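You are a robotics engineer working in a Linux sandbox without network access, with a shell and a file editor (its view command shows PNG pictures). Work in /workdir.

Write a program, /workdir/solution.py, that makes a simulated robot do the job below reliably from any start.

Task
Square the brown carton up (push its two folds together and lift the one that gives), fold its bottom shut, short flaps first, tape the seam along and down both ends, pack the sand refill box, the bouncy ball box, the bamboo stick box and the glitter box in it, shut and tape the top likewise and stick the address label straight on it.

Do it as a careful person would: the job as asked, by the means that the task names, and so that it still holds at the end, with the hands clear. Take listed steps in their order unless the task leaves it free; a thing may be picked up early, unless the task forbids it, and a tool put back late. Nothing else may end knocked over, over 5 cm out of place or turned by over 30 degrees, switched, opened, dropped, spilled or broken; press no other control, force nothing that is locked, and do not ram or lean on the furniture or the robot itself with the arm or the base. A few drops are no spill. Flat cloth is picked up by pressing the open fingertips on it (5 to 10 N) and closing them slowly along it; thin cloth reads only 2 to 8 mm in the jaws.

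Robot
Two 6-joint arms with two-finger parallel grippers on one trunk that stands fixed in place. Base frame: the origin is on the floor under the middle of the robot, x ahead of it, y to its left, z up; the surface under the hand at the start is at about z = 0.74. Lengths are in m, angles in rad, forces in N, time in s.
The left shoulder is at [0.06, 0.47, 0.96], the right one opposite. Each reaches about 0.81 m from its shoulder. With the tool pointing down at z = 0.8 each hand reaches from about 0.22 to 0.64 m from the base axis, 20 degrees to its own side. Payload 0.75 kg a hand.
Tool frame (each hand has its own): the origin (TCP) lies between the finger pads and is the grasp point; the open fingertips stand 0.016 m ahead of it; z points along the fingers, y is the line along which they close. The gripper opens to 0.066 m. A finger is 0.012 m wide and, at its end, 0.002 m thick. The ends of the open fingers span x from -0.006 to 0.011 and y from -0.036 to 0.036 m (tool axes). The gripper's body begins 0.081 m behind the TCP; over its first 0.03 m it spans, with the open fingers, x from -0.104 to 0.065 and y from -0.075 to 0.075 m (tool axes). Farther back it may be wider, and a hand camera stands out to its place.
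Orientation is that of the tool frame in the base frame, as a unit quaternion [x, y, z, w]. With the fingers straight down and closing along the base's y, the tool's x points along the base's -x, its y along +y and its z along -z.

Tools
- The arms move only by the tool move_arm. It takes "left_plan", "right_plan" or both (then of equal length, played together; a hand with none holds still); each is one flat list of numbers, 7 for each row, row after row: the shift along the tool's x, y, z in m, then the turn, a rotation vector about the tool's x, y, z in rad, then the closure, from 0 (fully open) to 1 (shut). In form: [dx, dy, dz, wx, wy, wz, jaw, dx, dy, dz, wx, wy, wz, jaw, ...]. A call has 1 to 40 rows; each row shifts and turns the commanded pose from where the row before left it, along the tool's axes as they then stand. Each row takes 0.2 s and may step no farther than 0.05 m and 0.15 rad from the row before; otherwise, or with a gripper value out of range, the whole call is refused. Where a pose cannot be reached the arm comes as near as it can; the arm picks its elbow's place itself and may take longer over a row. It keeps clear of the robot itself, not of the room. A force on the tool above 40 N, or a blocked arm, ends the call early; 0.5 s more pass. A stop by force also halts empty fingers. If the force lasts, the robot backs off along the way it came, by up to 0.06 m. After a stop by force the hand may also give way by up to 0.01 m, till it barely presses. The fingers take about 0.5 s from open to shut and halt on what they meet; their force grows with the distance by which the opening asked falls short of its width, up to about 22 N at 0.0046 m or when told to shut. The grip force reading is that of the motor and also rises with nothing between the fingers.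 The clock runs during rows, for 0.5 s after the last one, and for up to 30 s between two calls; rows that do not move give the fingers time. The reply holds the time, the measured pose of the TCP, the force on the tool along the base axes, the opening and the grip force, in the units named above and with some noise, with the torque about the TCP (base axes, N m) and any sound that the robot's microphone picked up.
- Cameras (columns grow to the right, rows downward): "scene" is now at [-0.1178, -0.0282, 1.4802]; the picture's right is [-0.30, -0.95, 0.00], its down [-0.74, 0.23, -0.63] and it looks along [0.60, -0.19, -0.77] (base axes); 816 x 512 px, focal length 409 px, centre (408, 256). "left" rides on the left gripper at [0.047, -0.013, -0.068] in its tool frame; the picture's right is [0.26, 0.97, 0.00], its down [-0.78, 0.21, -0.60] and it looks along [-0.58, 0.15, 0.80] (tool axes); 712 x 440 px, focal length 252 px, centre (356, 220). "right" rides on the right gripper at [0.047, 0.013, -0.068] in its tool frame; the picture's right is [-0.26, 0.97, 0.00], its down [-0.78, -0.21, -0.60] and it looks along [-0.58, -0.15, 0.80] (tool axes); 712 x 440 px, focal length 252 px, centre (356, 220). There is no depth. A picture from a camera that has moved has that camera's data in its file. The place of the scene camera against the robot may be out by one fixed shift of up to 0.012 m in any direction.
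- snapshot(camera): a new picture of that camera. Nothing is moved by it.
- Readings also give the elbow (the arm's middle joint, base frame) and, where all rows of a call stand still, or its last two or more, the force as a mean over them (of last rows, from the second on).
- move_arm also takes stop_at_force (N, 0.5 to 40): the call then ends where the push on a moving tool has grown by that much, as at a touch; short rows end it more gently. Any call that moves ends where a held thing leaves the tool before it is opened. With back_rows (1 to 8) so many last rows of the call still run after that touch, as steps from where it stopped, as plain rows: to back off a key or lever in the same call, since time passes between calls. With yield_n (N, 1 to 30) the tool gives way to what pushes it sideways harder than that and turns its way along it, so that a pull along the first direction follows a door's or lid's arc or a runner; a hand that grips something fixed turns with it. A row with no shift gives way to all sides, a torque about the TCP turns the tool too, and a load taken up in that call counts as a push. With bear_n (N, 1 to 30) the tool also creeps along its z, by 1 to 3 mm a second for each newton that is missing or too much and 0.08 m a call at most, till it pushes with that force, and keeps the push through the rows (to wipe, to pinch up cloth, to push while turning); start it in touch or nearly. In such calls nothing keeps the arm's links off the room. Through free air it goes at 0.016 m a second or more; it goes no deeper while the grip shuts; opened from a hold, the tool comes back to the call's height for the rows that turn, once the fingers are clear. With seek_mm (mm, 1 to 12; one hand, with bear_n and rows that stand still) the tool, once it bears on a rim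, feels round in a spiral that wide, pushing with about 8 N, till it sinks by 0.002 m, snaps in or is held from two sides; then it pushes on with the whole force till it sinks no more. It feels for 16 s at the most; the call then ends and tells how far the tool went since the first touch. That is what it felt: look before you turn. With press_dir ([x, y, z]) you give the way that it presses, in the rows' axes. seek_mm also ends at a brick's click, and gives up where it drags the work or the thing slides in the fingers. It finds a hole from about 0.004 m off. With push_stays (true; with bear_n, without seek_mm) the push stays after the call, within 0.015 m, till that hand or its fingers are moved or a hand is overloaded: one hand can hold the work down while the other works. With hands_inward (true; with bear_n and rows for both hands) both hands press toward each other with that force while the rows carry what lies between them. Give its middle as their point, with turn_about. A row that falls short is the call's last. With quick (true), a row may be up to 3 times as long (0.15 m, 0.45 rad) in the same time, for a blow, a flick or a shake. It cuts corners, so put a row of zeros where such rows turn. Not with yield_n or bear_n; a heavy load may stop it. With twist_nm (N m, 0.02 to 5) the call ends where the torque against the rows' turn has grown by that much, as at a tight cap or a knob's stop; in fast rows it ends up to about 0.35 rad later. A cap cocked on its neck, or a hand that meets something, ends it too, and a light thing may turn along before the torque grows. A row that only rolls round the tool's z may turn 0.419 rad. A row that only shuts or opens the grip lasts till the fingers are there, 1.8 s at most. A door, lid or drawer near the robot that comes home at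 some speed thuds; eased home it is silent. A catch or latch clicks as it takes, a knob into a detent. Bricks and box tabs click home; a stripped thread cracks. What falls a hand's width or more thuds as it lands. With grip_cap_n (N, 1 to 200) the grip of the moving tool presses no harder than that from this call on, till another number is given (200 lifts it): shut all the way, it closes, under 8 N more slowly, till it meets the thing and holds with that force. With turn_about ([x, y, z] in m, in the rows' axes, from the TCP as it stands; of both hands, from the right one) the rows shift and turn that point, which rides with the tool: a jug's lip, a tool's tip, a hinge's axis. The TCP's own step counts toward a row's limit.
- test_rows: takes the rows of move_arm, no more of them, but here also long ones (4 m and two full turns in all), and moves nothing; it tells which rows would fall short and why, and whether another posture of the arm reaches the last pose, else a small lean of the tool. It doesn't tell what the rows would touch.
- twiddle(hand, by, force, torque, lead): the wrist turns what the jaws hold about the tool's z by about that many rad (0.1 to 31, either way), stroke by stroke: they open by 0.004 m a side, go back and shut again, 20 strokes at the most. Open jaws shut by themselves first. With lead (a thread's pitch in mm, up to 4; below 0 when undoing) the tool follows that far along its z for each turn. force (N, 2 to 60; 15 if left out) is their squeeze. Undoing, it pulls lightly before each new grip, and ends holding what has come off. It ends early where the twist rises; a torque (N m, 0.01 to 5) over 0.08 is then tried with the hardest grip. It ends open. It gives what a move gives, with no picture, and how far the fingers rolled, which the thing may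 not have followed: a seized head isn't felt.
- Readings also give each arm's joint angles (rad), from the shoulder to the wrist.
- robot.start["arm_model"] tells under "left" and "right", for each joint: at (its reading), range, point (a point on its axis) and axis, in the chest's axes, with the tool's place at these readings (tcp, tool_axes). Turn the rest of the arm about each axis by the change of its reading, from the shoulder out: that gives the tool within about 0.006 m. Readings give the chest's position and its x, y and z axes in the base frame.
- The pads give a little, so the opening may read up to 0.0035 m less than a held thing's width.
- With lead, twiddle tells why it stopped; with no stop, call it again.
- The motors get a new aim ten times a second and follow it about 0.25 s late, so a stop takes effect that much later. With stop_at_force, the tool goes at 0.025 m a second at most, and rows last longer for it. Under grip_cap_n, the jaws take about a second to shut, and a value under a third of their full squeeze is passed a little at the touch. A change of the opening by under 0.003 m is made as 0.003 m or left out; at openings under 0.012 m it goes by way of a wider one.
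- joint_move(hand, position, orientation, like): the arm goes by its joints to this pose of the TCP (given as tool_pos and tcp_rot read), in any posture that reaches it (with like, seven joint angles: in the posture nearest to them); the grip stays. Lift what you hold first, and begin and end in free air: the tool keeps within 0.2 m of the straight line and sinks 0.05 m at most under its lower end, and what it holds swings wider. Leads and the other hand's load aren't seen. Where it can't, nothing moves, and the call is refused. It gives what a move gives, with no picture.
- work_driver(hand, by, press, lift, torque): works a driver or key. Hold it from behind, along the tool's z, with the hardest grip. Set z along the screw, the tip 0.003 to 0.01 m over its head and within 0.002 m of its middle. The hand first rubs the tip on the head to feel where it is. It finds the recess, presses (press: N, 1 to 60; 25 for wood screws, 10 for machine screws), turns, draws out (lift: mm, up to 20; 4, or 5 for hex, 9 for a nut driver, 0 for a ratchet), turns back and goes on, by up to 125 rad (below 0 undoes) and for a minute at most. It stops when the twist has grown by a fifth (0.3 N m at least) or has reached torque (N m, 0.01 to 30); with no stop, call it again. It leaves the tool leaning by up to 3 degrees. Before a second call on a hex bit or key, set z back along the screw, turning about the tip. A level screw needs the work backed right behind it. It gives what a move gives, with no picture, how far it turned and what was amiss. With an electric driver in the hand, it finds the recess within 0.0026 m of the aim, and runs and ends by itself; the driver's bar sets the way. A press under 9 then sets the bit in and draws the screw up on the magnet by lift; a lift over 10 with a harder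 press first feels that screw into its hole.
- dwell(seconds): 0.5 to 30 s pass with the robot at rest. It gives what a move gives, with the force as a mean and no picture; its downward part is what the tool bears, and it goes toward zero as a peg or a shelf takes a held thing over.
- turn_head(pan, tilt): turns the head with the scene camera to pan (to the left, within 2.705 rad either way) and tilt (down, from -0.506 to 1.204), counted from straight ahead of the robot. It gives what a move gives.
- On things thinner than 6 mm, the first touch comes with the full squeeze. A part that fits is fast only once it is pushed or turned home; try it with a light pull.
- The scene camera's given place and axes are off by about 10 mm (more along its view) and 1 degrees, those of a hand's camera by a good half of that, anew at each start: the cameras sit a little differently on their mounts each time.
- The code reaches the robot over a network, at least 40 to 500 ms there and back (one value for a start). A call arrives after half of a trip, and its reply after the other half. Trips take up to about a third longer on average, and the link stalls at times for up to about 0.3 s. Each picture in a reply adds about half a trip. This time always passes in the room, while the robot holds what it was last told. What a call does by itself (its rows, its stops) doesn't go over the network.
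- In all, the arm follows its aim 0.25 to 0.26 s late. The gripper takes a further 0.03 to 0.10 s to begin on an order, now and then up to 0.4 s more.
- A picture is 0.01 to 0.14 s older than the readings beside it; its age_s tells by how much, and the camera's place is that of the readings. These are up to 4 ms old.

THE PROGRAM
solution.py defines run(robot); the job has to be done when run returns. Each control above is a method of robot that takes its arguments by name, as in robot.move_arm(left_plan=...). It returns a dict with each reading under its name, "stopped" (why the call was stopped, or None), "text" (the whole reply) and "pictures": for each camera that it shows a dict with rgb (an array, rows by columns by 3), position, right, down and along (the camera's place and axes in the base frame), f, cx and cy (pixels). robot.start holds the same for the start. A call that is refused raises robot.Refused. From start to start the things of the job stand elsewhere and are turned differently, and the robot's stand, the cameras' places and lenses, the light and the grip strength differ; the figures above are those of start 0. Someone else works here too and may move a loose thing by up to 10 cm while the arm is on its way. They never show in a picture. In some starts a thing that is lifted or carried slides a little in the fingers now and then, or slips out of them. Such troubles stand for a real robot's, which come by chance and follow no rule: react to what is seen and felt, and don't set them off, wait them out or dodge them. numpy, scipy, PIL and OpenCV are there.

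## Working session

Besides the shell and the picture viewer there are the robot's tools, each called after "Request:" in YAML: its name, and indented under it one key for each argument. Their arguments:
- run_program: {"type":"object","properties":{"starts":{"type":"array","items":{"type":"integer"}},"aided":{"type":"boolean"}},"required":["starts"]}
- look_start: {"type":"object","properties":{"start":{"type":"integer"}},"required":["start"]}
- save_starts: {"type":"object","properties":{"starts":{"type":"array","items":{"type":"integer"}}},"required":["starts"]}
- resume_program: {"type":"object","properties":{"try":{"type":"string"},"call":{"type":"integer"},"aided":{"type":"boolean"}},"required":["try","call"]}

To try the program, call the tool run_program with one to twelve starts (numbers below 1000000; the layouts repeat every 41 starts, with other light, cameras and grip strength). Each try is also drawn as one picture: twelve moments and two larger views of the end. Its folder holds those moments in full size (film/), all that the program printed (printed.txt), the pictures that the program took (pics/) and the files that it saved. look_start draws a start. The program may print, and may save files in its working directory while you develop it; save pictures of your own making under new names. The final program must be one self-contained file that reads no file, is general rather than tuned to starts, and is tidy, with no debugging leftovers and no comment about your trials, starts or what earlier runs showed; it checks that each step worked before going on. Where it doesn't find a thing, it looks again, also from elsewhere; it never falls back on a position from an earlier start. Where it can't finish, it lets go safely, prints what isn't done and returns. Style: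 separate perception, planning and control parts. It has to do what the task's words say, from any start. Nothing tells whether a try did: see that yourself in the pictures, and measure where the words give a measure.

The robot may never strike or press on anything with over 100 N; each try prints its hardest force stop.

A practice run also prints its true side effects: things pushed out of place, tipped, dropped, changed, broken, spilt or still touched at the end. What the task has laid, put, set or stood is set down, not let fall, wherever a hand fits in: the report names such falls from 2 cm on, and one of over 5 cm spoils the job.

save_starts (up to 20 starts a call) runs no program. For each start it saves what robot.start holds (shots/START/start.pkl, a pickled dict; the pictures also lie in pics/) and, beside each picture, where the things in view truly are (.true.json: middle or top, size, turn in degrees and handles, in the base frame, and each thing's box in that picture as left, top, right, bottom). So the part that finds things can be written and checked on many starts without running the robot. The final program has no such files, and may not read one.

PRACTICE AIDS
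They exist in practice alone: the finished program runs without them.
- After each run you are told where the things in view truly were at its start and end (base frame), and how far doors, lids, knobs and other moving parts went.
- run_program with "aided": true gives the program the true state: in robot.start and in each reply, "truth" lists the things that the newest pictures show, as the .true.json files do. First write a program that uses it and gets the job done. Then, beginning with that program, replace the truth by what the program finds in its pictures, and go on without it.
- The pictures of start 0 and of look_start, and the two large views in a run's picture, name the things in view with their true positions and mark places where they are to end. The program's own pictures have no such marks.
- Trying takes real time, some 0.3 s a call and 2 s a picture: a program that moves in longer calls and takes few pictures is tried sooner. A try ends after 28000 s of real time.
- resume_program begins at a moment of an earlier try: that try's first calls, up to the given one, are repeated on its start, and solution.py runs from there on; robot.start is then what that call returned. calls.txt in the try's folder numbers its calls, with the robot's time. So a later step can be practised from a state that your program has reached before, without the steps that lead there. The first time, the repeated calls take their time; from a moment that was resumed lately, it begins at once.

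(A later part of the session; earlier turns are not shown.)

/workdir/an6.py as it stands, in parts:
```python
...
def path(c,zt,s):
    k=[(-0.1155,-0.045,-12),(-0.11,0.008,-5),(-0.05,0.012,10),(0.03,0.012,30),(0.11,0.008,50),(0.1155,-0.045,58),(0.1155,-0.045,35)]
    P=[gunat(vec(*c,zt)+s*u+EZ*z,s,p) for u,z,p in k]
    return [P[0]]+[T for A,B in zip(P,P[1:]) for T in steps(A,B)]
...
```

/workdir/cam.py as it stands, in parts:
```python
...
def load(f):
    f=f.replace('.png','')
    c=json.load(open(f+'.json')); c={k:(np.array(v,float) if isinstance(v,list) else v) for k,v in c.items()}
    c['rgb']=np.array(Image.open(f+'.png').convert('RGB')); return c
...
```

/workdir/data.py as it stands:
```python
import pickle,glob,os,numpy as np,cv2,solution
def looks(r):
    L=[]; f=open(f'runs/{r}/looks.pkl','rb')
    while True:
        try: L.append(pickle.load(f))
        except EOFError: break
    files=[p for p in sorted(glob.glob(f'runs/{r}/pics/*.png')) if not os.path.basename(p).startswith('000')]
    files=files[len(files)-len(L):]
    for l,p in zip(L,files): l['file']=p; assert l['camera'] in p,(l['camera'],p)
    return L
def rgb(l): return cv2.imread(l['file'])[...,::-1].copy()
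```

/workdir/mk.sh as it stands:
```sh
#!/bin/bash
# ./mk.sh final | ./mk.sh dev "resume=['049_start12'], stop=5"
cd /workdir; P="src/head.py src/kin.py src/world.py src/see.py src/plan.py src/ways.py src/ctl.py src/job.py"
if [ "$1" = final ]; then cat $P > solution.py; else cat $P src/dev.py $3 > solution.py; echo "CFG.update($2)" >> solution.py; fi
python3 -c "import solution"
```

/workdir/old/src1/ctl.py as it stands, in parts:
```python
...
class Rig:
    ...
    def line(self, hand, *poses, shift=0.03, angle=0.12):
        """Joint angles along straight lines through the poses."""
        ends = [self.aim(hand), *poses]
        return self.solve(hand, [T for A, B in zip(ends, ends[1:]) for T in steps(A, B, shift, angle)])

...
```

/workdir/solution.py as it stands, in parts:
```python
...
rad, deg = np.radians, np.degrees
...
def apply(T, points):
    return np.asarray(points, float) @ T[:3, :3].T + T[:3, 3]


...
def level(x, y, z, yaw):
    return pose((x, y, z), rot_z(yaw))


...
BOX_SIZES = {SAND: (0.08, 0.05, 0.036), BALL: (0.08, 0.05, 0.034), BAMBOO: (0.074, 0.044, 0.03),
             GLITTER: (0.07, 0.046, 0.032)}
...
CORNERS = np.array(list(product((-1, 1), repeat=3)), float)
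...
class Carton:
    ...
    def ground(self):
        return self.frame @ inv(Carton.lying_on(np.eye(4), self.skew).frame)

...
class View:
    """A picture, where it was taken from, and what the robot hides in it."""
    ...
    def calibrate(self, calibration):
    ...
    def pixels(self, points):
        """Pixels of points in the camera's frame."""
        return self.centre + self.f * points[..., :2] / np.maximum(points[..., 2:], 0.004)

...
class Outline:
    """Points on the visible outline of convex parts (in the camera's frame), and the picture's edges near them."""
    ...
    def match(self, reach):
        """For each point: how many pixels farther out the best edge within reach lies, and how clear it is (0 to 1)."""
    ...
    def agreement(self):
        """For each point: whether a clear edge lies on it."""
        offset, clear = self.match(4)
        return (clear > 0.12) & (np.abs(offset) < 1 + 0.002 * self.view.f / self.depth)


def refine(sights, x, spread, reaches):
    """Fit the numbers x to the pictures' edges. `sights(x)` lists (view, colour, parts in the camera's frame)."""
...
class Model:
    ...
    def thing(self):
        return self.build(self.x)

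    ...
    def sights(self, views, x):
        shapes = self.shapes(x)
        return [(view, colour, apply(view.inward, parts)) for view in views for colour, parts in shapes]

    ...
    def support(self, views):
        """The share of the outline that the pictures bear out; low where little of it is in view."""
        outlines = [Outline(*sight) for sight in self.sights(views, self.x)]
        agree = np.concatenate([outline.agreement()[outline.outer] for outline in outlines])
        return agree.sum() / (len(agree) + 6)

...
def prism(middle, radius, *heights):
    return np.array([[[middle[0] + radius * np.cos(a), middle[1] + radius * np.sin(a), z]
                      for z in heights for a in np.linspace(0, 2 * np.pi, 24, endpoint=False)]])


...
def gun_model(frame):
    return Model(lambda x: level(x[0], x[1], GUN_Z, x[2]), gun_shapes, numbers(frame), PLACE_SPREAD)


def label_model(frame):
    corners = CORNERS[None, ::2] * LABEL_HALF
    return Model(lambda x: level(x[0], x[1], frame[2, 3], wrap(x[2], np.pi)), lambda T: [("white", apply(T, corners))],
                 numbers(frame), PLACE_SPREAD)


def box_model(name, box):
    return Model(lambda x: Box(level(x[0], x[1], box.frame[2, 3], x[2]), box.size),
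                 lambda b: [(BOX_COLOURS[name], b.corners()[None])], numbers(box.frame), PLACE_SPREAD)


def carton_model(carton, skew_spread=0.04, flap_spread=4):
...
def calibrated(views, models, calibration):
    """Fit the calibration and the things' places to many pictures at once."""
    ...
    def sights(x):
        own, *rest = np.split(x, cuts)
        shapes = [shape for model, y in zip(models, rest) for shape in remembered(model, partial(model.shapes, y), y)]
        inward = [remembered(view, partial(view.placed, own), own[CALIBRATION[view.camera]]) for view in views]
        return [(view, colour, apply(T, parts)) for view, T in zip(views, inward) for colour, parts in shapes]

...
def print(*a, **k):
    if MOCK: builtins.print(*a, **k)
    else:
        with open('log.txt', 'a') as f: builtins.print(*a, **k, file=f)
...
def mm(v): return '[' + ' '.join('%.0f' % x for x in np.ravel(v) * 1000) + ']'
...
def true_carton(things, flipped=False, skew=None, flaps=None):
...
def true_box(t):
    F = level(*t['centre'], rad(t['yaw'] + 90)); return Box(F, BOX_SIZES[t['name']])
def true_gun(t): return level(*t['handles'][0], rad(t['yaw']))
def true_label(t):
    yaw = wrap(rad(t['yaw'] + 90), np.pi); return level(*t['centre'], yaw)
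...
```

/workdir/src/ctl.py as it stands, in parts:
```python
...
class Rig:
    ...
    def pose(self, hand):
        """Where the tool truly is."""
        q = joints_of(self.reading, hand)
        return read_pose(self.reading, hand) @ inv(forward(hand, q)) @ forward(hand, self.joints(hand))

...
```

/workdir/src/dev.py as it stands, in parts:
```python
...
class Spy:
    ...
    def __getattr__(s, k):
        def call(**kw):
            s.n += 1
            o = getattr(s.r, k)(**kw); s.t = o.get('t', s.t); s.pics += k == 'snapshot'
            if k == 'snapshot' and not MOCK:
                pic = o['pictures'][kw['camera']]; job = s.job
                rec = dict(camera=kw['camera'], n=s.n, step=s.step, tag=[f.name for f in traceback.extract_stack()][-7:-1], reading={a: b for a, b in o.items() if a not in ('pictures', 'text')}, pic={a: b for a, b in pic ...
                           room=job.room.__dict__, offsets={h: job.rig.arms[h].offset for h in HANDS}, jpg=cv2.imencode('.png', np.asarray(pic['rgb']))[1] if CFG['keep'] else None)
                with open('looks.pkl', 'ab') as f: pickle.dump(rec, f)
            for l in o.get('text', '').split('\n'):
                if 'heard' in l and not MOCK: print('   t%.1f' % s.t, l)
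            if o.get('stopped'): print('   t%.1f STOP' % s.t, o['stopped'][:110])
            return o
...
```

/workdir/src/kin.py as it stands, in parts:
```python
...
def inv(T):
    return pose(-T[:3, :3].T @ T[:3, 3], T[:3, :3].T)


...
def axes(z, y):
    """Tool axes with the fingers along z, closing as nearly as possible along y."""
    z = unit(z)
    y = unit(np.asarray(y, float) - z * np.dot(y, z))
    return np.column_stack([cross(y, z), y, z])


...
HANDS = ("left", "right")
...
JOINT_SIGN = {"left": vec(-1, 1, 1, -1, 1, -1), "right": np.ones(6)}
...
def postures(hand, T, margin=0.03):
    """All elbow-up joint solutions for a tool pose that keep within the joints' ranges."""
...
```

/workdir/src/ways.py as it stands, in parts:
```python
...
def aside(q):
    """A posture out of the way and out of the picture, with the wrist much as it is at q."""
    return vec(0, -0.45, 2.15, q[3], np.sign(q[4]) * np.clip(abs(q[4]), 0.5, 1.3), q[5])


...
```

Request:
run_program:
  starts: [0,1,8,14,22,28]
  aided: true

```text
start 0: the program ran to its end; ended at 62 s after 30 calls; force stops 0; side effects: none; picture: runs/056_start0/film.png
truly, at the start (base frame, m): brown carton middle [0.472, -0.15, 0.742], turned -95.0 degrees; sand refill box middle [0.314, 0.079, 0.758], turned 177.0 degrees; brown carton inside top [0.428, -0.147, 0.813], turned -95.0 degrees; bouncy ball box middle [0.431, 0.139, 0.757], turned 160.0 degrees; bamboo stick box middle [0.293, -0.119, 0.755], turned 155.0 degrees; glitter box middle [0.464, 0.027, 0.756], turned -107.0 degrees; address label middle [0.57, 0.09, 0.815], turned -80.0 degrees; brown carton left bottom flap middle [0.392, -0.113, 0.748], turned to 0.0 degrees (shut 90.0, open 0.0); brown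 carton front bottom flap middle [0.386, -0.143, 0.742], turned to 0.0 degrees (shut 90.0, open 0.0); label feeder middle [0.596, 0.095, 0.777], turned -80.0 degrees; brown carton back bottom flap middle [0.374, -0.283, 0.751], turned to 0.0 degrees (shut 90.0, open 0.0); brown carton left wall middle [0.474, -0.12, 0.748], turned to 2.0 degrees (shut 90.0, open 0.0); brown carton back wall middle [0.46, -0.29, 0.751], turned to 178.0 degrees (shut 90.0, open 0.0); brown carton left top flap middle [0.557, -0.127, 0.748], turned to 0.0 degrees (shut 90.0, open 0.0); brown carton front top flap middle [0.558, -0.157, 0.742], turned to 0.0 degrees (shut 90.0, open 0.0); brown carton back top flap middle [0.546, -0.297, 0.751], turned to 0.0 degrees (shut 90.0, open 0.0)
truly, at the end (base frame, m): brown carton middle [0.472, -0.15, 0.742], turned -95.0 degrees; sand refill box middle [0.314, 0.079, 0.758], turned 177.0 degrees; brown carton inside top [0.428, -0.147, 0.813], turned -95.0 degrees; bouncy ball box middle [0.431, 0.139, 0.757], turned 160.0 degrees; bamboo stick box middle [0.293, -0.119, 0.755], turned 155.0 degrees; glitter box middle [0.464, 0.027, 0.756], turned -107.0 degrees; address label middle [0.57, 0.09, 0.815], turned -80.0 degrees
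truly, parts that move: brown carton left bottom flap turns from 90 (shut) to 0 (open) degrees: 0 at the start, 0 to 0 on the way, 0 at the end; brown carton front bottom flap turns from 90 (shut) to 0 (open) degrees: 0 at the start, 0 to 0 on the way, 0 at the end; brown carton back bottom flap turns from 90 (shut) to 0 (open) degrees: 0 at the start, 0 to 0 on the way, 0 at the end; brown carton left wall turns from 90 (shut) to 0 (open) degrees: 2 at the start, 2 to 2 on the way, 2 at the end; brown carton back wall turns from 90 (shut) to 0 (open) degrees: 178 at the start, 178 to 178 on the way, 178 at the end; brown carton left top flap turns from 90 (shut) to 0 (open) degrees: 0 at the start, 0 to 0 on the way, 0 at the end; brown carton front top flap turns from 90 (shut) to 0 (open) degrees: 0 at the start, 0 to 0 on the way, 0 at the end; brown carton back top flap turns from 90 (shut) to 0 (open) degrees: 0 at the start, 0 to 0 on the way, 0 at the end

start 1: the program ran to its end; ended at 64 s after 30 calls; force stops 0; side effects: none; picture: runs/056_start1/film.png
truly, at the start (base frame, m): brown carton middle [0.392, -0.042, 0.742], turned 16.0 degrees; sand refill box middle [0.378, 0.294, 0.758], turned -153.0 degrees; brown carton inside top [0.405, -0.085, 0.813], turned 16.0 degrees; bouncy ball box middle [0.498, 0.274, 0.757], turned 30.0 degrees; bamboo stick box middle [0.333, 0.202, 0.755], turned -85.0 degrees; glitter box middle [0.5, 0.183, 0.756], turned -91.0 degrees; address label middle [0.611, 0.226, 0.815], turned -83.0 degrees; brown carton left wall middle [0.363, -0.051, 0.748], turned to 2.0 degrees (shut 90.0, open 0.0); brown carton left bottom flap middle [0.386, -0.13, 0.748], turned to 0.0 degrees (shut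 90.0, open 0.0); brown carton left top flap middle [0.341, 0.029, 0.748], turned to 0.0 degrees (shut 90.0, open 0.0); brown carton front bottom flap middle [0.416, -0.125, 0.742], turned to 0.0 degrees (shut 90.0, open 0.0); brown carton front top flap middle [0.369, 0.041, 0.742], turned to 0.0 degrees (shut 90.0, open 0.0); brown carton back wall middle [0.527, -0.004, 0.751], turned to 178.0 degrees (shut 90.0, open 0.0); brown carton back bottom flap middle [0.551, -0.087, 0.751], turned to 0.0 degrees (shut 90.0, open 0.0); brown carton back top flap middle [0.503, 0.079, 0.751], turned to 0.0 degrees (shut 90.0, open 0.0); label feeder middle [0.637, 0.229, 0.777], turned -83.0 degrees
truly, at the end (base frame, m): brown carton middle [0.392, -0.042, 0.742], turned 16.0 degrees; sand refill box middle [0.378, 0.294, 0.758], turned -153.0 degrees; brown carton inside top [0.405, -0.085, 0.813], turned 16.0 degrees; bouncy ball box middle [0.498, 0.274, 0.757], turned 30.0 degrees; bamboo stick box middle [0.333, 0.202, 0.755], turned -85.0 degrees; glitter box middle [0.5, 0.183, 0.756], turned -91.0 degrees; address label middle [0.611, 0.226, 0.815], turned -83.0 degrees; red tape gun middle [0.472, -0.375, 0.769], turned -18.0 degrees
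truly, parts that move: brown carton left wall turns from 90 (shut) to 0 (open) degrees: 2 at the start, 2 to 2 on the way, 2 at the end; brown carton left bottom flap turns from 90 (shut) to 0 (open) degrees: 0 at the start, 0 to 0 on the way, 0 at the end; brown carton left top flap turns from 90 (shut) to 0 (open) degrees: 0 at the start, 0 to 0 on the way, 0 at the end; brown carton front bottom flap turns from 90 (shut) to 0 (open) degrees: 0 at the start, 0 to 0 on the way, 0 at the end; brown carton front top flap turns from 90 (shut) to 0 (open) degrees: 0 at the start, 0 to 0 on the way, 0 at the end; brown carton back wall turns from 90 (shut) to 0 (open) degrees: 178 at the start, 178 to 178 on the way, 178 at the end; brown carton back bottom flap turns from 90 (shut) to 0 (open) degrees: 0 at the start, 0 to 0 on the way, 0 at the end; brown carton back top flap turns from 90 (shut) to 0 (open) degrees: 0 at the start, 0 to 0 on the way, 0 at the end

start 8: the program ran to its end; ended at 38 s after 17 calls; force stops 0; side effects: none; picture: runs/056_start8/film.png
truly, at the start (base frame, m): brown carton middle [0.318, -0.297, 0.742], turned -97.0 degrees; sand refill box middle [0.298, 0.033, 0.758], turned -78.0 degrees; brown carton inside top [0.273, -0.291, 0.813], turned -97.0 degrees; bouncy ball box middle [0.427, -0.006, 0.757], turned -13.0 degrees; bamboo stick box middle [0.33, -0.124, 0.755], turned 115.0 degrees; glitter box middle [0.431, -0.127, 0.756], turned -60.0 degrees; address label middle [0.532, -0.019, 0.815], turned -89.0 degrees; brown carton back top flap middle [0.385, -0.447, 0.751], turned to 0.0 degrees (shut 90.0, open 0.0); brown carton back wall middle [0.3, -0.436, 0.751], turned to 178.0 degrees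 (shut 90.0, open 0.0); brown carton front top flap middle [0.403, -0.308, 0.742], turned to 0.0 degrees (shut 90.0, open 0.0); brown carton left top flap middle [0.403, -0.278, 0.748], turned to 0.0 degrees (shut 90.0, open 0.0); brown carton left wall middle [0.322, -0.267, 0.748], turned to 2.0 degrees (shut 90.0, open 0.0); brown carton back bottom flap middle [0.214, -0.425, 0.751], turned to 0.0 degrees (shut 90.0, open 0.0); brown carton front bottom flap middle [0.232, -0.286, 0.742], turned to 0.0 degrees (shut 90.0, open 0.0); brown carton left bottom flap middle [0.24, -0.256, 0.748], turned to 0.0 degrees (shut 90.0, open 0.0); label feeder middle [0.558, -0.018, 0.777], turned -89.0 degrees
truly, at the end (base frame, m): brown carton middle [0.318, -0.297, 0.742], turned -97.0 degrees; sand refill box middle [0.298, 0.033, 0.758], turned -78.0 degrees; brown carton inside top [0.273, -0.291, 0.813], turned -97.0 degrees; bouncy ball box middle [0.427, -0.006, 0.757], turned -13.0 degrees; bamboo stick box middle [0.33, -0.124, 0.755], turned 115.0 degrees; glitter box middle [0.431, -0.127, 0.756], turned -60.0 degrees; address label middle [0.532, -0.019, 0.815], turned -89.0 degrees; brown carton right wall middle [0.296, -0.466, 0.744], turned to 2.0 degrees (shut 90.0, open 0.0); brown carton right bottom flap middle [0.214, -0.455, 0.744], turned to -0.0 degrees (shut 90.0, open 0.0); brown carton back wall middle [0.3, -0.436, 0.751], turned to 178.0 degrees (shut 90.0, open 0.0); brown carton back bottom flap middle [0.214, -0.425, 0.751], turned to 0.0 degrees (shut 90.0, open 0.0); brown carton right top flap middle [0.378, -0.476, 0.744], turned to -0.0 degrees (shut 90.0, open 0.0); brown carton back top flap middle [0.385, -0.447, 0.751], turned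 to 0.0 degrees (shut 90.0, open 0.0); red tape gun middle [0.412, -0.638, 0.769], turned -9.0 degrees; brown carton front bottom flap middle [0.232, -0.286, 0.742], turned to 0.0 degrees (shut 90.0, open 0.0); brown carton front top flap middle [0.403, -0.308, 0.742], turned to 0.0 degrees (shut 90.0, open 0.0)
truly, parts that move: brown carton back top flap turns from 90 (shut) to 0 (open) degrees: 0 at the start, 0 to 0 on the way, 0 at the end; brown carton back wall turns from 90 (shut) to 0 (open) degrees: 178 at the start, 178 to 178 on the way, 178 at the end; brown carton front top flap turns from 90 (shut) to 0 (open) degrees: 0 at the start, 0 to 0 on the way, 0 at the end; brown carton left top flap turns from 90 (shut) to 0 (open) degrees: 0 at the start, 0 to 0 on the way, 0 at the end; brown carton left wall turns from 90 (shut) to 0 (open) degrees: 2 at the start, 2 to 2 on the way, 2 at the end; brown carton back bottom flap turns from 90 (shut) to 0 (open) degrees: 0 at the start, 0 to 0 on the way, 0 at the end; brown carton front bottom flap turns from 90 (shut) to 0 (open) degrees: 0 at the start, 0 to 0 on the way, 0 at the end; brown carton left bottom flap turns from 90 (shut) to 0 (open) degrees: 0 at the start, 0 to 0 on the way, 0 at the end

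start 14: the program ran to its end; ended at 69 s after 30 calls; force stops 0; side effects: none; picture: runs/056_start14/film.png
truly, at the start (base frame, m): brown carton middle [0.353, -0.107, 0.742], turned -98.0 degrees; sand refill box middle [0.307, 0.156, 0.758], turned -108.0 degrees; brown carton inside top [0.309, -0.1, 0.813], turned -98.0 degrees; bouncy ball box middle [0.43, 0.166, 0.757], turned 121.0 degrees; bamboo stick box middle [0.294, 0.075, 0.755], turned -98.0 degrees; glitter box middle [0.437, 0.062, 0.756], turned -132.0 degrees; address label middle [0.544, 0.108, 0.815], turned -89.0 degrees; brown carton left bottom flap middle [0.276, -0.065, 0.748], turned to 0.0 degrees (shut 90.0, open 0.0); brown carton front bottom flap middle [0.267, -0.094, 0.742], turned to 0.0 degrees (shut 90.0, open 0.0); brown carton left wall middle [0.357, -0.077, 0.748], turned to 2.0 degrees (shut 90.0, open 0.0); label feeder middle [0.57, 0.108, 0.777], turned -89.0 degrees; brown carton back bottom flap middle [0.247, -0.232, 0.751], turned to 0.0 degrees (shut 90.0, open 0.0); brown carton left top flap middle [0.439, -0.089, 0.748], turned to 0.0 degrees (shut 90.0, open 0.0); brown carton back wall middle [0.332, -0.245, 0.751], turned to 178.0 degrees (shut 90.0, open 0.0); brown carton front top flap middle [0.438, -0.119, 0.742], turned to 0.0 degrees (shut 90.0, open 0.0); brown carton back top flap middle [0.417, -0.258, 0.751], turned to 0.0 degrees (shut 90.0, open 0.0)
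truly, at the end (base frame, m): brown carton middle [0.353, -0.107, 0.742], turned -98.0 degrees; sand refill box middle [0.307, 0.156, 0.758], turned -108.0 degrees; brown carton inside top [0.309, -0.1, 0.813], turned -98.0 degrees; bouncy ball box middle [0.43, 0.166, 0.757], turned 121.0 degrees; bamboo stick box middle [0.294, 0.075, 0.755], turned -98.0 degrees; glitter box middle [0.437, 0.062, 0.756], turned -132.0 degrees; address label middle [0.544, 0.108, 0.815], turned -89.0 degrees; red tape gun middle [0.471, -0.527, 0.769], turned -9.0 degrees; yellow face cloth middle [0.461, -0.774, 0.755], its own corners [[0.419, -0.773, 0.742], [0.418, -0.884, 0.745], [0.511, -0.884, 0.743], [0.55, -0.738, 0.743]], 47% lying open
truly, parts that move: brown carton left bottom flap turns from 90 (shut) to 0 (open) degrees: 0 at the start, 0 to 0 on the way, 0 at the end; brown carton front bottom flap turns from 90 (shut) to 0 (open) degrees: 0 at the start, 0 to 0 on the way, 0 at the end; brown carton left wall turns from 90 (shut) to 0 (open) degrees: 2 at the start, 2 to 2 on the way, 2 at the end; brown carton back bottom flap turns from 90 (shut) to 0 (open) degrees: 0 at the start, 0 to 0 on the way, 0 at the end; brown carton left top flap turns from 90 (shut) to 0 (open) degrees: 0 at the start, 0 to 0 on the way, 0 at the end; brown carton back wall turns from 90 (shut) to 0 (open) degrees: 178 at the start, 178 to 178 on the way, 178 at the end; brown carton front top flap turns from 90 (shut) to 0 (open) degrees: 0 at the start, 0 to 0 on the way, 0 at the end; brown carton back top flap turns from 90 (shut) to 0 (open) degrees: 0 at the start, 0 to 0 on the way, 0 at the end

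start 22: the program ran to its end; ended at 65 s after 30 calls; force stops 0; side effects: none; picture: runs/056_start22/film.png
truly, at the start (base frame, m): brown carton middle [0.378, -0.146, 0.742], turned -97.0 degrees; sand refill box middle [0.311, 0.119, 0.758], turned 158.0 degrees; brown carton inside top [0.334, -0.141, 0.813], turned -97.0 degrees; bouncy ball box middle [0.417, 0.136, 0.757], turned -129.0 degrees; bamboo stick box middle [0.311, 0.026, 0.755], turned 85.0 degrees; glitter box middle [0.41, 0.037, 0.756], turned -89.0 degrees; address label middle [0.53, 0.062, 0.815], turned -91.0 degrees; brown carton left wall middle [0.382, -0.116, 0.748], turned to 2.0 degrees (shut 90.0, open 0.0); brown carton back wall middle [0.362, -0.285, 0.751], turned to 178.0 degrees (shut 90.0, open 0.0); brown carton left top flap middle [0.464, -0.125, 0.748], turned to 0.0 degrees (shut 90.0, open 0.0); brown carton front top flap middle [0.464, -0.156, 0.742], turned to 0.0 degrees (shut 90.0, open 0.0); brown carton left bottom flap middle [0.3, -0.106, 0.748], turned to 0.0 degrees (shut 90.0, open 0.0); brown carton front bottom flap middle [0.293, -0.136, 0.742], turned to 0.0 degrees (shut 90.0, open 0.0); brown carton back top flap middle [0.448, -0.295, 0.751], turned to 0.0 degrees (shut 90.0, open 0.0); brown carton back bottom flap middle [0.276, -0.275, 0.751], turned to 0.0 degrees (shut 90.0, open 0.0); carton leaflet middle [0.699, -0.233, 0.873], turned -91.0 degrees
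truly, at the end (base frame, m): brown carton middle [0.378, -0.146, 0.742], turned -97.0 degrees; sand refill box middle [0.311, 0.119, 0.758], turned 158.0 degrees; brown carton inside top [0.334, -0.141, 0.813], turned -97.0 degrees; bouncy ball box middle [0.417, 0.136, 0.757], turned -129.0 degrees; bamboo stick box middle [0.311, 0.026, 0.755], turned 85.0 degrees; glitter box middle [0.41, 0.037, 0.756], turned -89.0 degrees; address label middle [0.53, 0.062, 0.815], turned -91.0 degrees; red tape gun middle [0.526, -0.531, 0.769], turned 1.0 degrees; yellow face cloth middle [0.461, -0.774, 0.755], its own corners [[0.419, -0.773, 0.742], [0.418, -0.884, 0.745], [0.511, -0.884, 0.743], [0.55, -0.738, 0.743]], 47% lying open
truly, parts that move: brown carton left wall turns from 90 (shut) to 0 (open) degrees: 2 at the start, 2 to 2 on the way, 2 at the end; brown carton back wall turns from 90 (shut) to 0 (open) degrees: 178 at the start, 178 to 178 on the way, 178 at the end; brown carton left top flap turns from 90 (shut) to 0 (open) degrees: 0 at the start, 0 to 0 on the way, 0 at the end; brown carton front top flap turns from 90 (shut) to 0 (open) degrees: 0 at the start, 0 to 0 on the way, 0 at the end; brown carton left bottom flap turns from 90 (shut) to 0 (open) degrees: 0 at the start, 0 to 0 on the way, 0 at the end; brown carton front bottom flap turns from 90 (shut) to 0 (open) degrees: 0 at the start, 0 to 0 on the way, 0 at the end; brown carton back top flap turns from 90 (shut) to 0 (open) degrees: 0 at the start, 0 to 0 on the way, 0 at the end; brown carton back bottom flap turns from 90 (shut) to 0 (open) degrees: 0 at the start, 0 to 0 on the way, 0 at the end

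start 28: the program ran to its end; ended at 59 s after 30 calls; force stops 0; side effects: none; picture: runs/056_start28/film.png
truly, at the start (base frame, m): brown carton middle [0.42, -0.283, 0.742], turned -68.0 degrees; sand refill box middle [0.347, 0.019, 0.758], turned -87.0 degrees; brown carton inside top [0.378, -0.3, 0.813], turned -68.0 degrees; bouncy ball box middle [0.458, 0.044, 0.757], turned 83.0 degrees; bamboo stick box middle [0.334, -0.09, 0.755], turned -77.0 degrees; glitter box middle [0.441, -0.065, 0.756], turned -76.0 degrees; address label middle [0.582, -0.028, 0.815], turned -83.0 degrees; brown carton front bottom flap middle [0.34, -0.315, 0.742], turned to 0.0 degrees (shut 90.0, open 0.0); brown carton left bottom flap middle [0.332, -0.286, 0.748], turned to 0.0 degrees (shut 90.0, open 0.0); brown carton back bottom flap middle [0.392, -0.445, 0.751], turned to 0.0 degrees (shut 90.0, open 0.0); brown carton left wall middle [0.409, -0.255, 0.748], turned to 2.0 degrees (shut 90.0, open 0.0); brown carton back wall middle [0.472, -0.413, 0.751], turned to 178.0 degrees (shut 90.0, open 0.0); brown carton left top flap middle [0.485, -0.224, 0.748], turned to 0.0 degrees (shut 90.0, open 0.0); brown carton front top flap middle [0.5, -0.251, 0.742], turned to 0.0 degrees (shut 90.0, open 0.0); brown carton back top flap middle [0.552, -0.381, 0.751], turned to 0.0 degrees (shut 90.0, open 0.0); label feeder middle [0.608, -0.025, 0.777], turned -83.0 degrees
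truly, at the end (base frame, m): brown carton middle [0.42, -0.283, 0.742], turned -68.0 degrees; sand refill box middle [0.347, 0.019, 0.758], turned -87.0 degrees; brown carton inside top [0.378, -0.3, 0.813], turned -68.0 degrees; bouncy ball box middle [0.458, 0.044, 0.757], turned 83.0 degrees; bamboo stick box middle [0.334, -0.09, 0.755], turned -77.0 degrees; glitter box middle [0.441, -0.065, 0.756], turned -76.0 degrees; address label middle [0.582, -0.028, 0.815], turned -83.0 degrees
truly, parts that move: brown carton front bottom flap turns from 90 (shut) to 0 (open) degrees: 0 at the start, 0 to 0 on the way, 0 at the end; brown carton left bottom flap turns from 90 (shut) to 0 (open) degrees: 0 at the start, 0 to 0 on the way, 0 at the end; brown carton back bottom flap turns from 90 (shut) to 0 (open) degrees: 0 at the start, 0 to 0 on the way, 0 at the end; brown carton left wall turns from 90 (shut) to 0 (open) degrees: 2 at the start, 2 to 2 on the way, 2 at the end; brown carton back wall turns from 90 (shut) to 0 (open) degrees: 178 at the start, 178 to 178 on the way, 178 at the end; brown carton left top flap turns from 90 (shut) to 0 (open) degrees: 0 at the start, 0 to 0 on the way, 0 at the end; brown carton front top flap turns from 90 (shut) to 0 (open) degrees: 0 at the start, 0 to 0 on the way, 0 at the end; brown carton back top flap turns from 90 (shut) to 0 (open) degrees: 0 at the start, 0 to 0 on the way, 0 at the end
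```

```bash
cd /workdir; cat runs/056_start8/log.txt; cat >> data.py <<'E'
import json
def reading(l): return dict(l['reading'],pictures={l['camera']:dict(l['pic'],rgb=rgb(l))})
def view(l,cal=np.zeros(30),loads=None): return solution.View(l['camera'],reading(l),cal,loads or dict(left=None,right=None))
def truth(r,L=None):
    n=int(r.split('start')[1]); T={}
    if os.path.exists(f'shots/{n}'): T={t['name']:t for c in ('scene','left','right') for t in json.load(open(f'shots/{n}/pics/000_{c}.true.json'))['things']}
    for l in L or []:
        for t in l['reading'].get('truth') or []: T[t['name']]=t
    return T
def draw(v,sights,reach=4,zoom=1):
    im=np.clip(v.rgb,0,255).astype(np.uint8)[...,::-1].copy(); im[v.blind>0]=im[v.blind>0]*0.7+np.array([70,0,0])
    im=cv2.resize(im,None,fx=zoom,fy=zoom,interpolation=cv2.INTER_CUBIC)
    for s in sights:
        if s[0] is not v: continue
        o=solution.Outline(*s); off,c=o.match(reach); ok=o.agreement()
        for uv,n,d,cc,k,outer in zip(o.uv,o.normal,off,c,ok,o.outer):
            p=lambda u:tuple(((u*zoom-0.5)*8).astype(int))
            if cc>0.1: cv2.line(im,p(uv),p(uv+n*d),(0,255,255),1,cv2.LINE_AA,3)
            cv2.circle(im,p(uv),8,((0,160,0) if outer else (255,120,0)) if k else (0,0,255),-1,cv2.LINE_AA,3)
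    return im
def sheet(ims,cols,f='/tmp/a.png',scale=1):
    h=max(i.shape[0] for i in ims); w=max(i.shape[1] for i in ims); ims=[np.pad(i,((0,h-i.shape[0]),(0,w-i.shape[1]),(0,0))) for i in ims]; ims+=[ims[0]*0]*(-len(ims)%cols)
    cv2.imwrite(f,cv2.resize(np.vstack([np.hstack(ims[i:i+cols]) for i in range(0,len(ims),cols)]),None,fx=scale,fy=scale,interpolation=cv2.INTER_AREA))
E
cat > p1.py <<'E'
import sys,time
from data import *
from solution import *
from builtins import print
for n in sys.argv[1:]:
    r=f'056_start{n}'; L=looks(r); T=truth(r,L); t0=time.time(); V=[view(l) for l in L[1:]]; t1=time.time()
    true=dict(carton=carton_model(true_carton(T.values()),0.02),gun=gun_model(true_gun(T['red tape gun'])),label=label_model(true_label(T['address label'])),**{b:box_model(b,true_box(T[b])) for b in BOX_SIZES})
    x0={k:m.x.copy() for k,m in true.items()}
    cal=calibrated(V,list(true.values()),np.zeros(30)); t2=time.time()
    for v in V: v.calibrate(cal)
    print(n,'time %.1f %.1f'%(t1-t0,t2-t1),'L',mm(cal[:12]),'R',mm(cal[12:24]),'S',mm(cal[24:]))
    print('   ',*[f"{k[:5]}{mm((m.x-x0[k])[:2])}{deg((m.x-x0[k])[2]):.1f} {m.support(V):.2f}" for k,m in true.items()], 'skew %.1f'%deg(true['carton'].x[3]))
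    pickle.dump((cal,{k:m.x for k,m in true.items()}),open(f'v/cal{n}.pkl','wb'))
S=[s for m in true.values() for s in m.sights(V,m.x)]
sheet([draw(V[i],S) for i in (0,3,7,10)],2)
E
./mk.sh dev "stop=1"; python3 p1.py 0 1 14 22 28
```

```text
## 0 look round: t0 call 0 pics 0 real 0
!! TROUBLE t38 look round an arm was stopped on its way ['look_round:1469', 'survey:2041', 'travel:1355', '_unhindered:1360']Traceback (most recent call last):
  File "/workdir/p1.py", line 6, in <module>
    r=f'056_start{n}'; L=looks(r); T=truth(r,L); t0=time.time(); V=[view(l) for l in L[1:]]; t1=time.time()
                                                                    ~~~~^^^
  File "/workdir/data.py", line 14, in view
    def view(l,cal=np.zeros(30),loads=None): return solution.View(l['camera'],reading(l),cal,loads or dict(left=None,right=None))
                                                    ~~~~~~~~~~~~~^^^^^^^^^^^^^^^^^^^^^^^^^^^^^^^^^^^^^^^^^^^^^^^^^^^^^^^^^^^^^^^^
  File "/workdir/solution.py", line 352, in __init__
    self.joints = {hand: joints_of(reading, hand) for hand in HANDS}
                         ~~~~~~~~~^^^^^^^^^^^^^^^
  File "/workdir/solution.py", line 144, in joints_of
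    return np.delete(np.array(reading[hand + "_joint angles"], float), 2) * JOINT_SIGN[hand]
                              ~~~~~~~^^^^^^^^^^^^^^^^^^^^^^^^
KeyError: 'left_joint angles'
```

View /tmp/a.png

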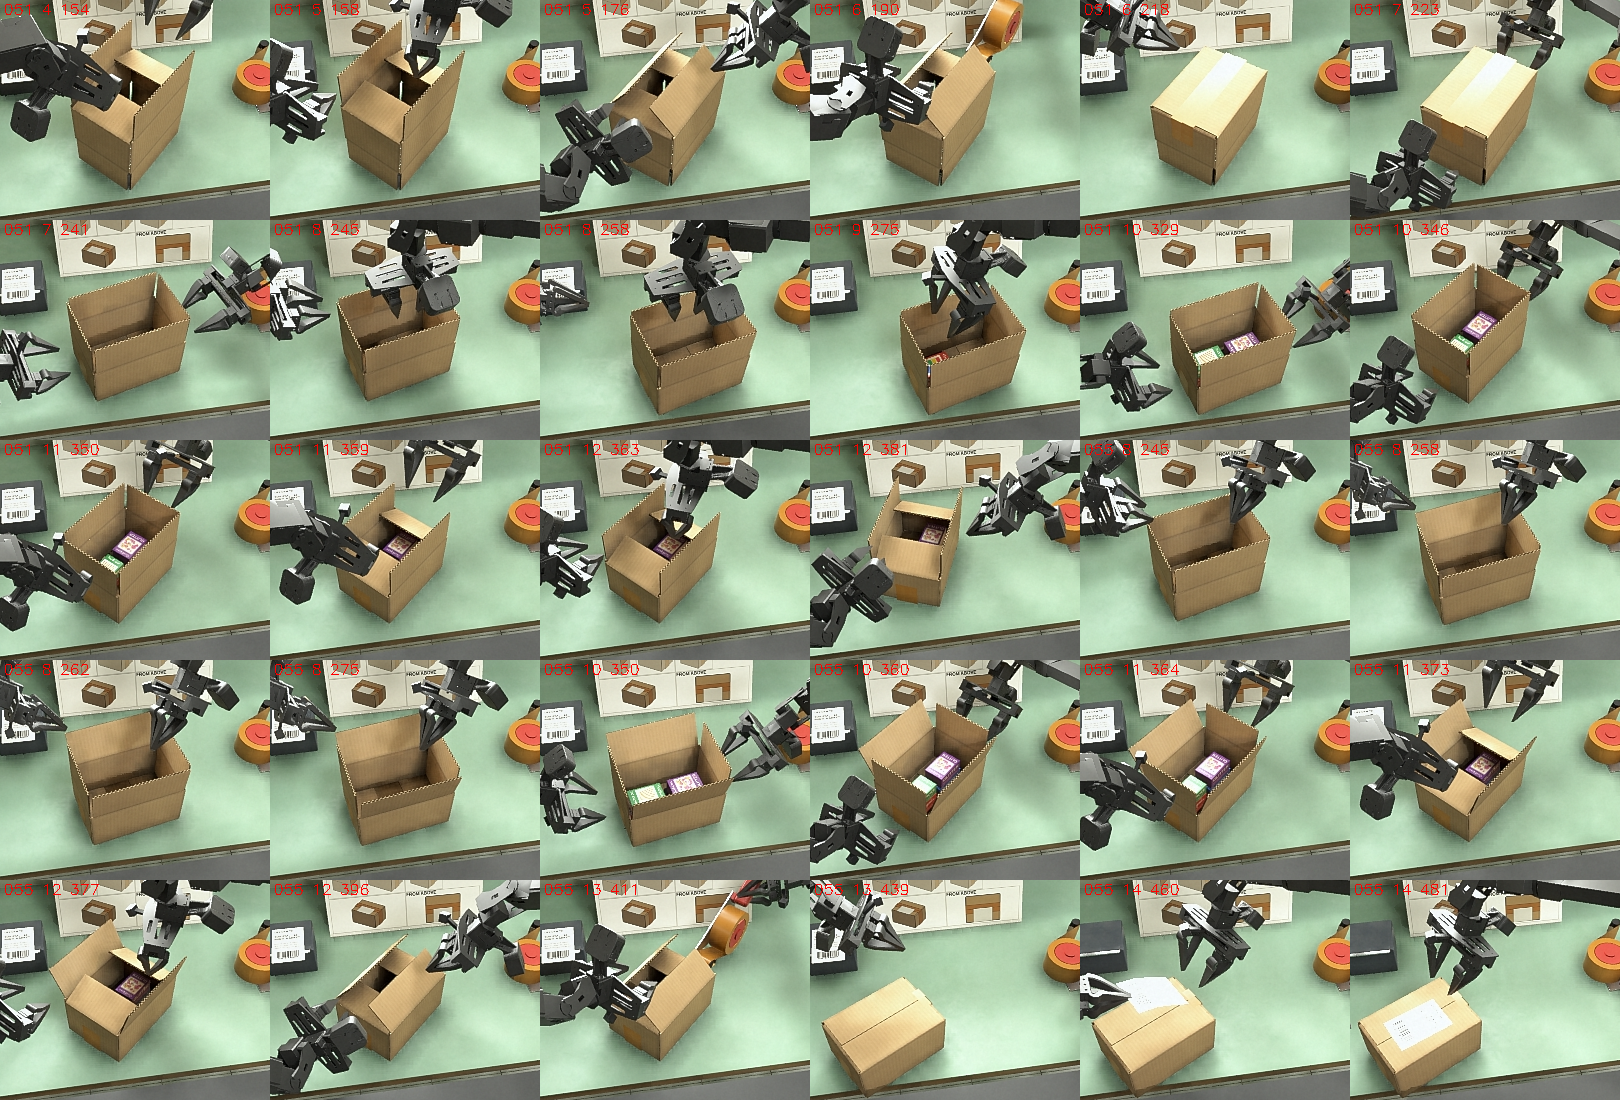

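```bash
cd /workdir; python3 - <<'E'
s=open('/workdir/src/dev.py').read()
s=s.replace("reading={a: b for a, b in o.items() if a not in ('pictures', 'text')}","reading={a: b for a, b in {**job.rig.reading, **o}.items() if a not in ('pictures', 'text')}, loads={h: job.rig.arms[h].load for h in HANDS}")
open('/workdir/src/dev.py','w').write(s)
s=open('/workdir/data.py').read()
s=s.replace('''    return L
''','''    S=solution; last={h:S.aside(np.array([0,0,0,0,1.,0])) for h in S.HANDS}
    for i,l in enumerate(L):
        if 'left_joint angles' in l['reading']: continue
        q=dict(last)
        for m in L[max(0,i-2):i+3]:
            h=m['camera']
            if h!='scene' and (m is l or (abs(m['n']-l['n'])<=2 and 'carton' in m['tag'] and 'carton' in l['tag'])):
                p=m['pic']; T=S.pose(p['position'],S.axes(p['along'],p['down']))@S.inv(CAM[h]); P=S.postures(h,T,-0.1)
                if P: q[h]=min(P,key=lambda a:abs(a[3])+abs(a[5]))
        for h in S.HANDS: l['reading'][h+'_joint angles']=np.insert(q[h]*S.JOINT_SIGN[h],2,0); l['reading'][h+'_opening']=0.066
    return L
CAM={h:solution.pose([0.047,-s*0.013,-0.068],solution.axes([-0.58,s*0.15,0.8],[-0.78,s*0.21,-0.6])) for h,s in (('left',1),('right',-1))}
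''')
open('/workdir/data.py','w').write(s)
E
python3 p1.py 0 1 14 22 28; tail -3 runs/056_start8/calls.txt;  python3 -c "
from data import *
l=looks('056_start8'); print(l[-1]['reading'].keys(), l[-1]['reading']['t'])"
```

```text
0 time 0.4 1.5 L [-5 3 -1 28 17 -8 5 0 6 -6 6 2] R [-4 -21 16 49 5 -15 -1 6 7 16 8 6] S [7 3 -1 -8 4 7]
    carto[-4 5]-0.2 0.88 gun[-12 7]3.2 0.61 label[-3 3]0.2 0.88 sand [-2 4]-0.0 0.85 bounc[-2 4]0.2 0.83 bambo[-2 5]0.7 0.76 glitt[-2 4]0.4 0.77 skew 1.5
1 time 0.5 1.4 L [15 -2 2 -47 -15 -5 1 1 -6 2 4 2] R [0 3 -6 5 -3 40 4 -3 7 -6 -3 -2] S [12 5 6 3 -8 -17]
    carto[3 1]0.2 0.95 gun[-2 6]2.9 0.69 label[1 -1]0.8 0.98 sand [2 0]-0.6 0.77 bounc[2 -1]-0.2 0.62 bambo[3 -1]0.4 0.81 glitt[2 0]-0.1 0.77 skew 2.2
14 time 0.4 1.4 L [0 -1 2 26 2 -11 -3 -1 -2 8 0 1] R [5 -2 1 20 -37 107 4 -6 3 8 0 4] S [12 -24 12 7 -8 -7]
    carto[4 4]0.4 0.94 gun[0 10]3.9 0.75 label[1 4]-0.3 0.84 sand [2 3]0.0 0.77 bounc[2 3]0.5 0.81 bambo[3 3]-0.2 0.75 glitt[2 5]1.1 0.74 skew 1.9
22 time 0.4 1.6 L [-31 -2 4 56 -24 -35 4 -9 10 -12 8 3] R [-2 -1 7 -25 36 5 -2 5 1 -0 -10 -6] S [13 -2 15 -14 -7 2]
    carto[-6 -2]-0.8 0.95 gun[-21 3]1.8 0.76 label[-4 -4]-1.0 0.95 sand [-1 -2]-1.2 0.80 bounc[-1 -3]-0.6 0.72 bambo[-2 -2]-1.2 0.68 glitt[-3 -2]-0.8 0.76 skew 1.6
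28 time 0.4 1.5 L [-3 0 -2 -18 -8 -14 0 6 -1 -9 5 3] R [9 1 3 -29 7 60 4 0 2 0 -3 -1] S [13 -3 3 -2 -1 28]
    carto[-3 -2]0.1 0.84 gun[-9 1]2.7 0.65 label[-3 -3]-0.3 0.84 sand [-2 -3]-0.2 0.75 bounc[-2 -3]0.3 0.76 bambo[-3 -4]-0.1 0.61 glitt[-2 -3]-0.7 0.68 skew 2.1
15 27.6 s snapshot
16 32.0 s move_arm
17 37.6 s move_armTraceback (most recent call last):
  File "<string>", line 3, in <module>
    l=looks('056_start8'); print(l[-1]['reading'].keys(), l[-1]['reading']['t'])
                                                          ~~~~~~~~~~~~~~~~^^^^^
KeyError: 't'
```

View /tmp/a.png

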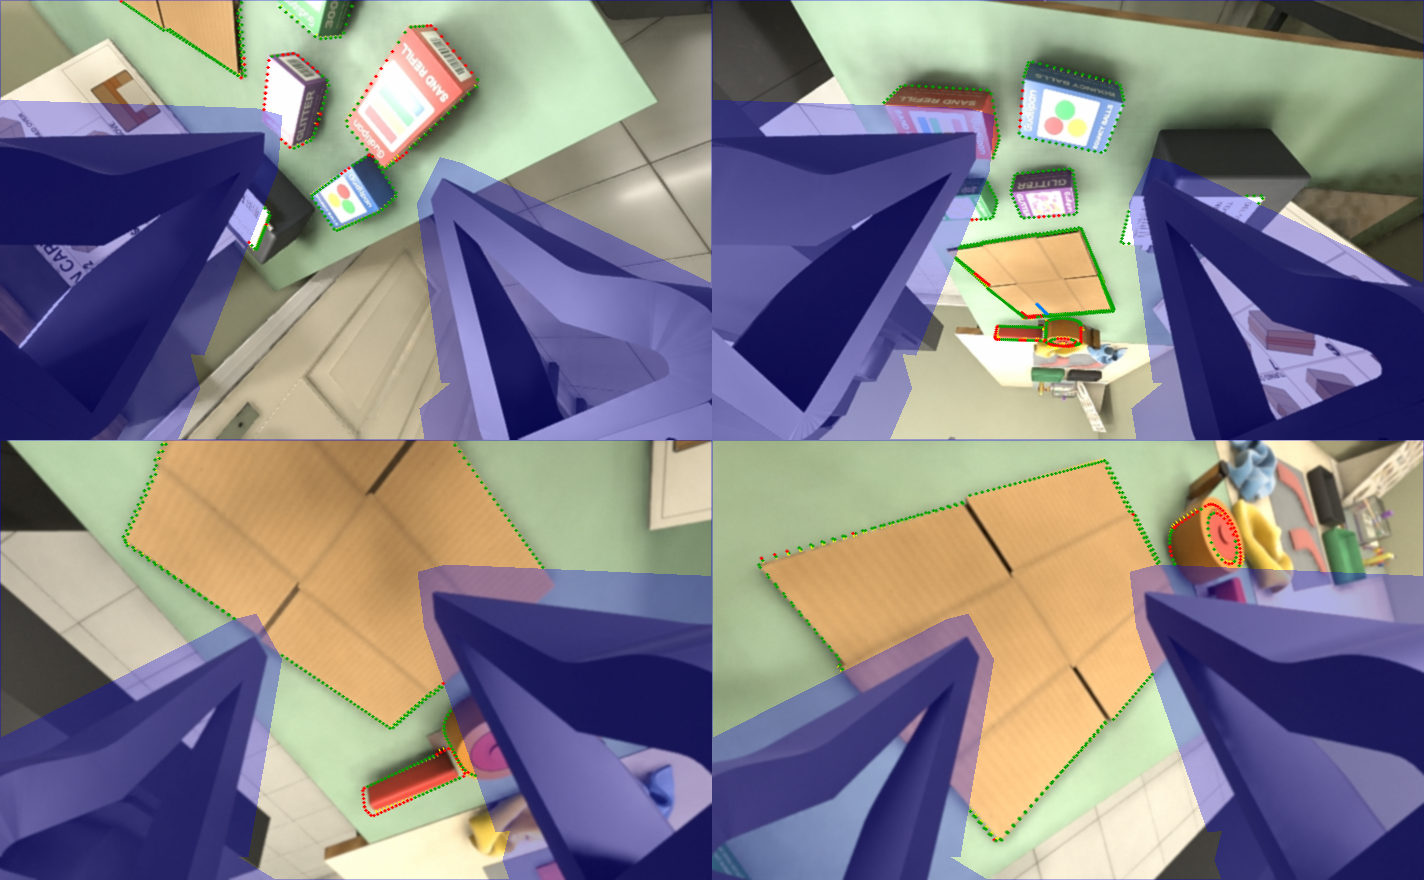

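```bash
cd /workdir; cat > p2.py <<'E'
import sys,time
from data import *
from solution import *
from builtins import print
D=[]
for n in (0,1,14,22,28):
    r=f'056_start{n}'; L=looks(r); T=truth(r,L); V=[view(l) for l in L[1:]]
    true=dict(carton=carton_model(true_carton(T.values()),0.02),label=label_model(true_label(T['address label'])),**{b:box_model(b,true_box(T[b])) for b in BOX_SIZES})
    x0={k:m.x.copy() for k,m in true.items()}; g0=true['carton'].thing().ground()
    cal=calibrated(V,list(true.values()),np.zeros(30))
    for v in V: v.calibrate(cal)
    print(n,'L',mm(cal[:12]),'R',mm(cal[12:24]),'S',mm(cal[24:]))
    print('   ',*[f"{k[:5]}{mm((m.x-x0[k])[:2])}{deg((m.x-x0[k])[2]):.1f} {m.support(V):.2f}" for k,m in true.items()])
    D.append(([v for v in V if v.camera!='left'],true['carton'].thing().ground()@inv(g0)@true_gun(T['red tape gun'])))
def shapes(x):
    return [("red", CORNERS[None]*x[:3]+(x[3],x[4],x[5])),("red",prism(x[6:8],x[8],x[9])),("tape",prism(x[6:8],x[10],x[11],x[12]))]
def sights(x):
    out=[]
    for k,(V,G) in enumerate(D):
        G=G@level(x[13+3*k],x[14+3*k],0,x[15+3*k]); out+=[(v,c,apply(v.inward@G,p)) for v in V for c,p in shapes(x)]
    return out
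x=np.r_[0.065,0.011,0.016,0,0,0,0.12,0.0215,0.037,0.025,0.05,-0.024,0.024,np.zeros(15)]
x=refine(sights,x,np.r_[[0.01]*13,[0.001,0.001,0.005]*5],(30,20,12,8,5,4,3,3)); print((x[:13]*1000).round(1),mm(x[13:]))
S=sights(x); ims=[]
for V,G in D:
    for v in V:
        c=apply(v.inward@G,[0.06,0,0]); u=v.pixels(c)
        if c[2]>0 and 60<u[0]<650 and 40<u[1]<400 and not v.blind[int(u[1]),int(u[0])]: ims.append(cv2.getRectSubPix(draw(v,S,zoom=2),(380,330),tuple(u*2)))
sheet(ims[:12],4)
E
python3 p2.py
```

```text
0 L [-3 4 -1 28 17 -7 6 1 6 -4 5 2] R [-1 -18 17 53 8 -14 -2 5 7 13 5 3] S [4 2 -2 -8 7 6]
    carto[-3 5]-0.0 0.88 label[-3 3]0.1 0.83 sand [-2 4]-0.0 0.89 bounc[-2 4]0.4 0.82 bambo[-2 6]0.6 0.73 glitt[-2 4]0.5 0.77
1 L [15 -2 2 -47 -15 -7 1 2 -5 3 4 2] R [0 4 -7 5 -3 39 5 -3 7 -6 -4 -3] S [7 6 3 4 -2 -18]
    carto[3 0]0.2 0.95 label[0 -1]0.8 0.97 sand [2 -0]-0.6 0.77 bounc[2 -1]-0.3 0.63 bambo[2 -1]0.5 0.81 glitt[2 -0]-0.1 0.77
14 L [0 -1 3 26 3 -13 -2 -1 -2 7 -1 -1] R [6 -2 1 20 -37 104 4 -6 3 7 1 5] S [5 -15 10 16 1 -5]
    carto[4 4]0.5 0.94 label[1 5]-0.1 0.83 sand [1 3]0.1 0.77 bounc[1 4]0.6 0.80 bambo[3 3]-0.2 0.76 glitt[2 5]1.1 0.75
22 L [-31 -2 4 56 -24 -35 4 -9 10 -11 9 3] R [-2 -1 8 -24 35 5 -2 5 1 -1 -10 -6] S [8 1 15 -11 -1 3]
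    carto[-6 -2]-0.8 0.95 label[-3 -5]-1.1 0.95 sand [-1 -2]-1.1 0.80 bounc[-1 -3]-0.7 0.71 bambo[-2 -2]-1.3 0.68 glitt[-3 -3]-0.8 0.75
28 L [-3 1 -3 -18 -8 -13 1 6 -1 -9 4 2] R [8 0 4 -29 8 60 4 0 2 1 -3 -1] S [10 -3 1 -2 3 27]
    carto[-3 -2]-0.0 0.83 label[-3 -3]-0.3 0.84 sand [-2 -3]-0.3 0.75 bounc[-2 -3]0.3 0.76 bambo[-4 -3]-0.1 0.62 glitt[-3 -3]-0.7 0.69
[ 63.3   9.5  14.9   5.6   2.   -1.  129.3  28.1  38.   23.3  53.1 -25.6  22.9] [-0 0 -0 -0 0 1 1 -1 1 -1 2 2 1 -1 -2]
```

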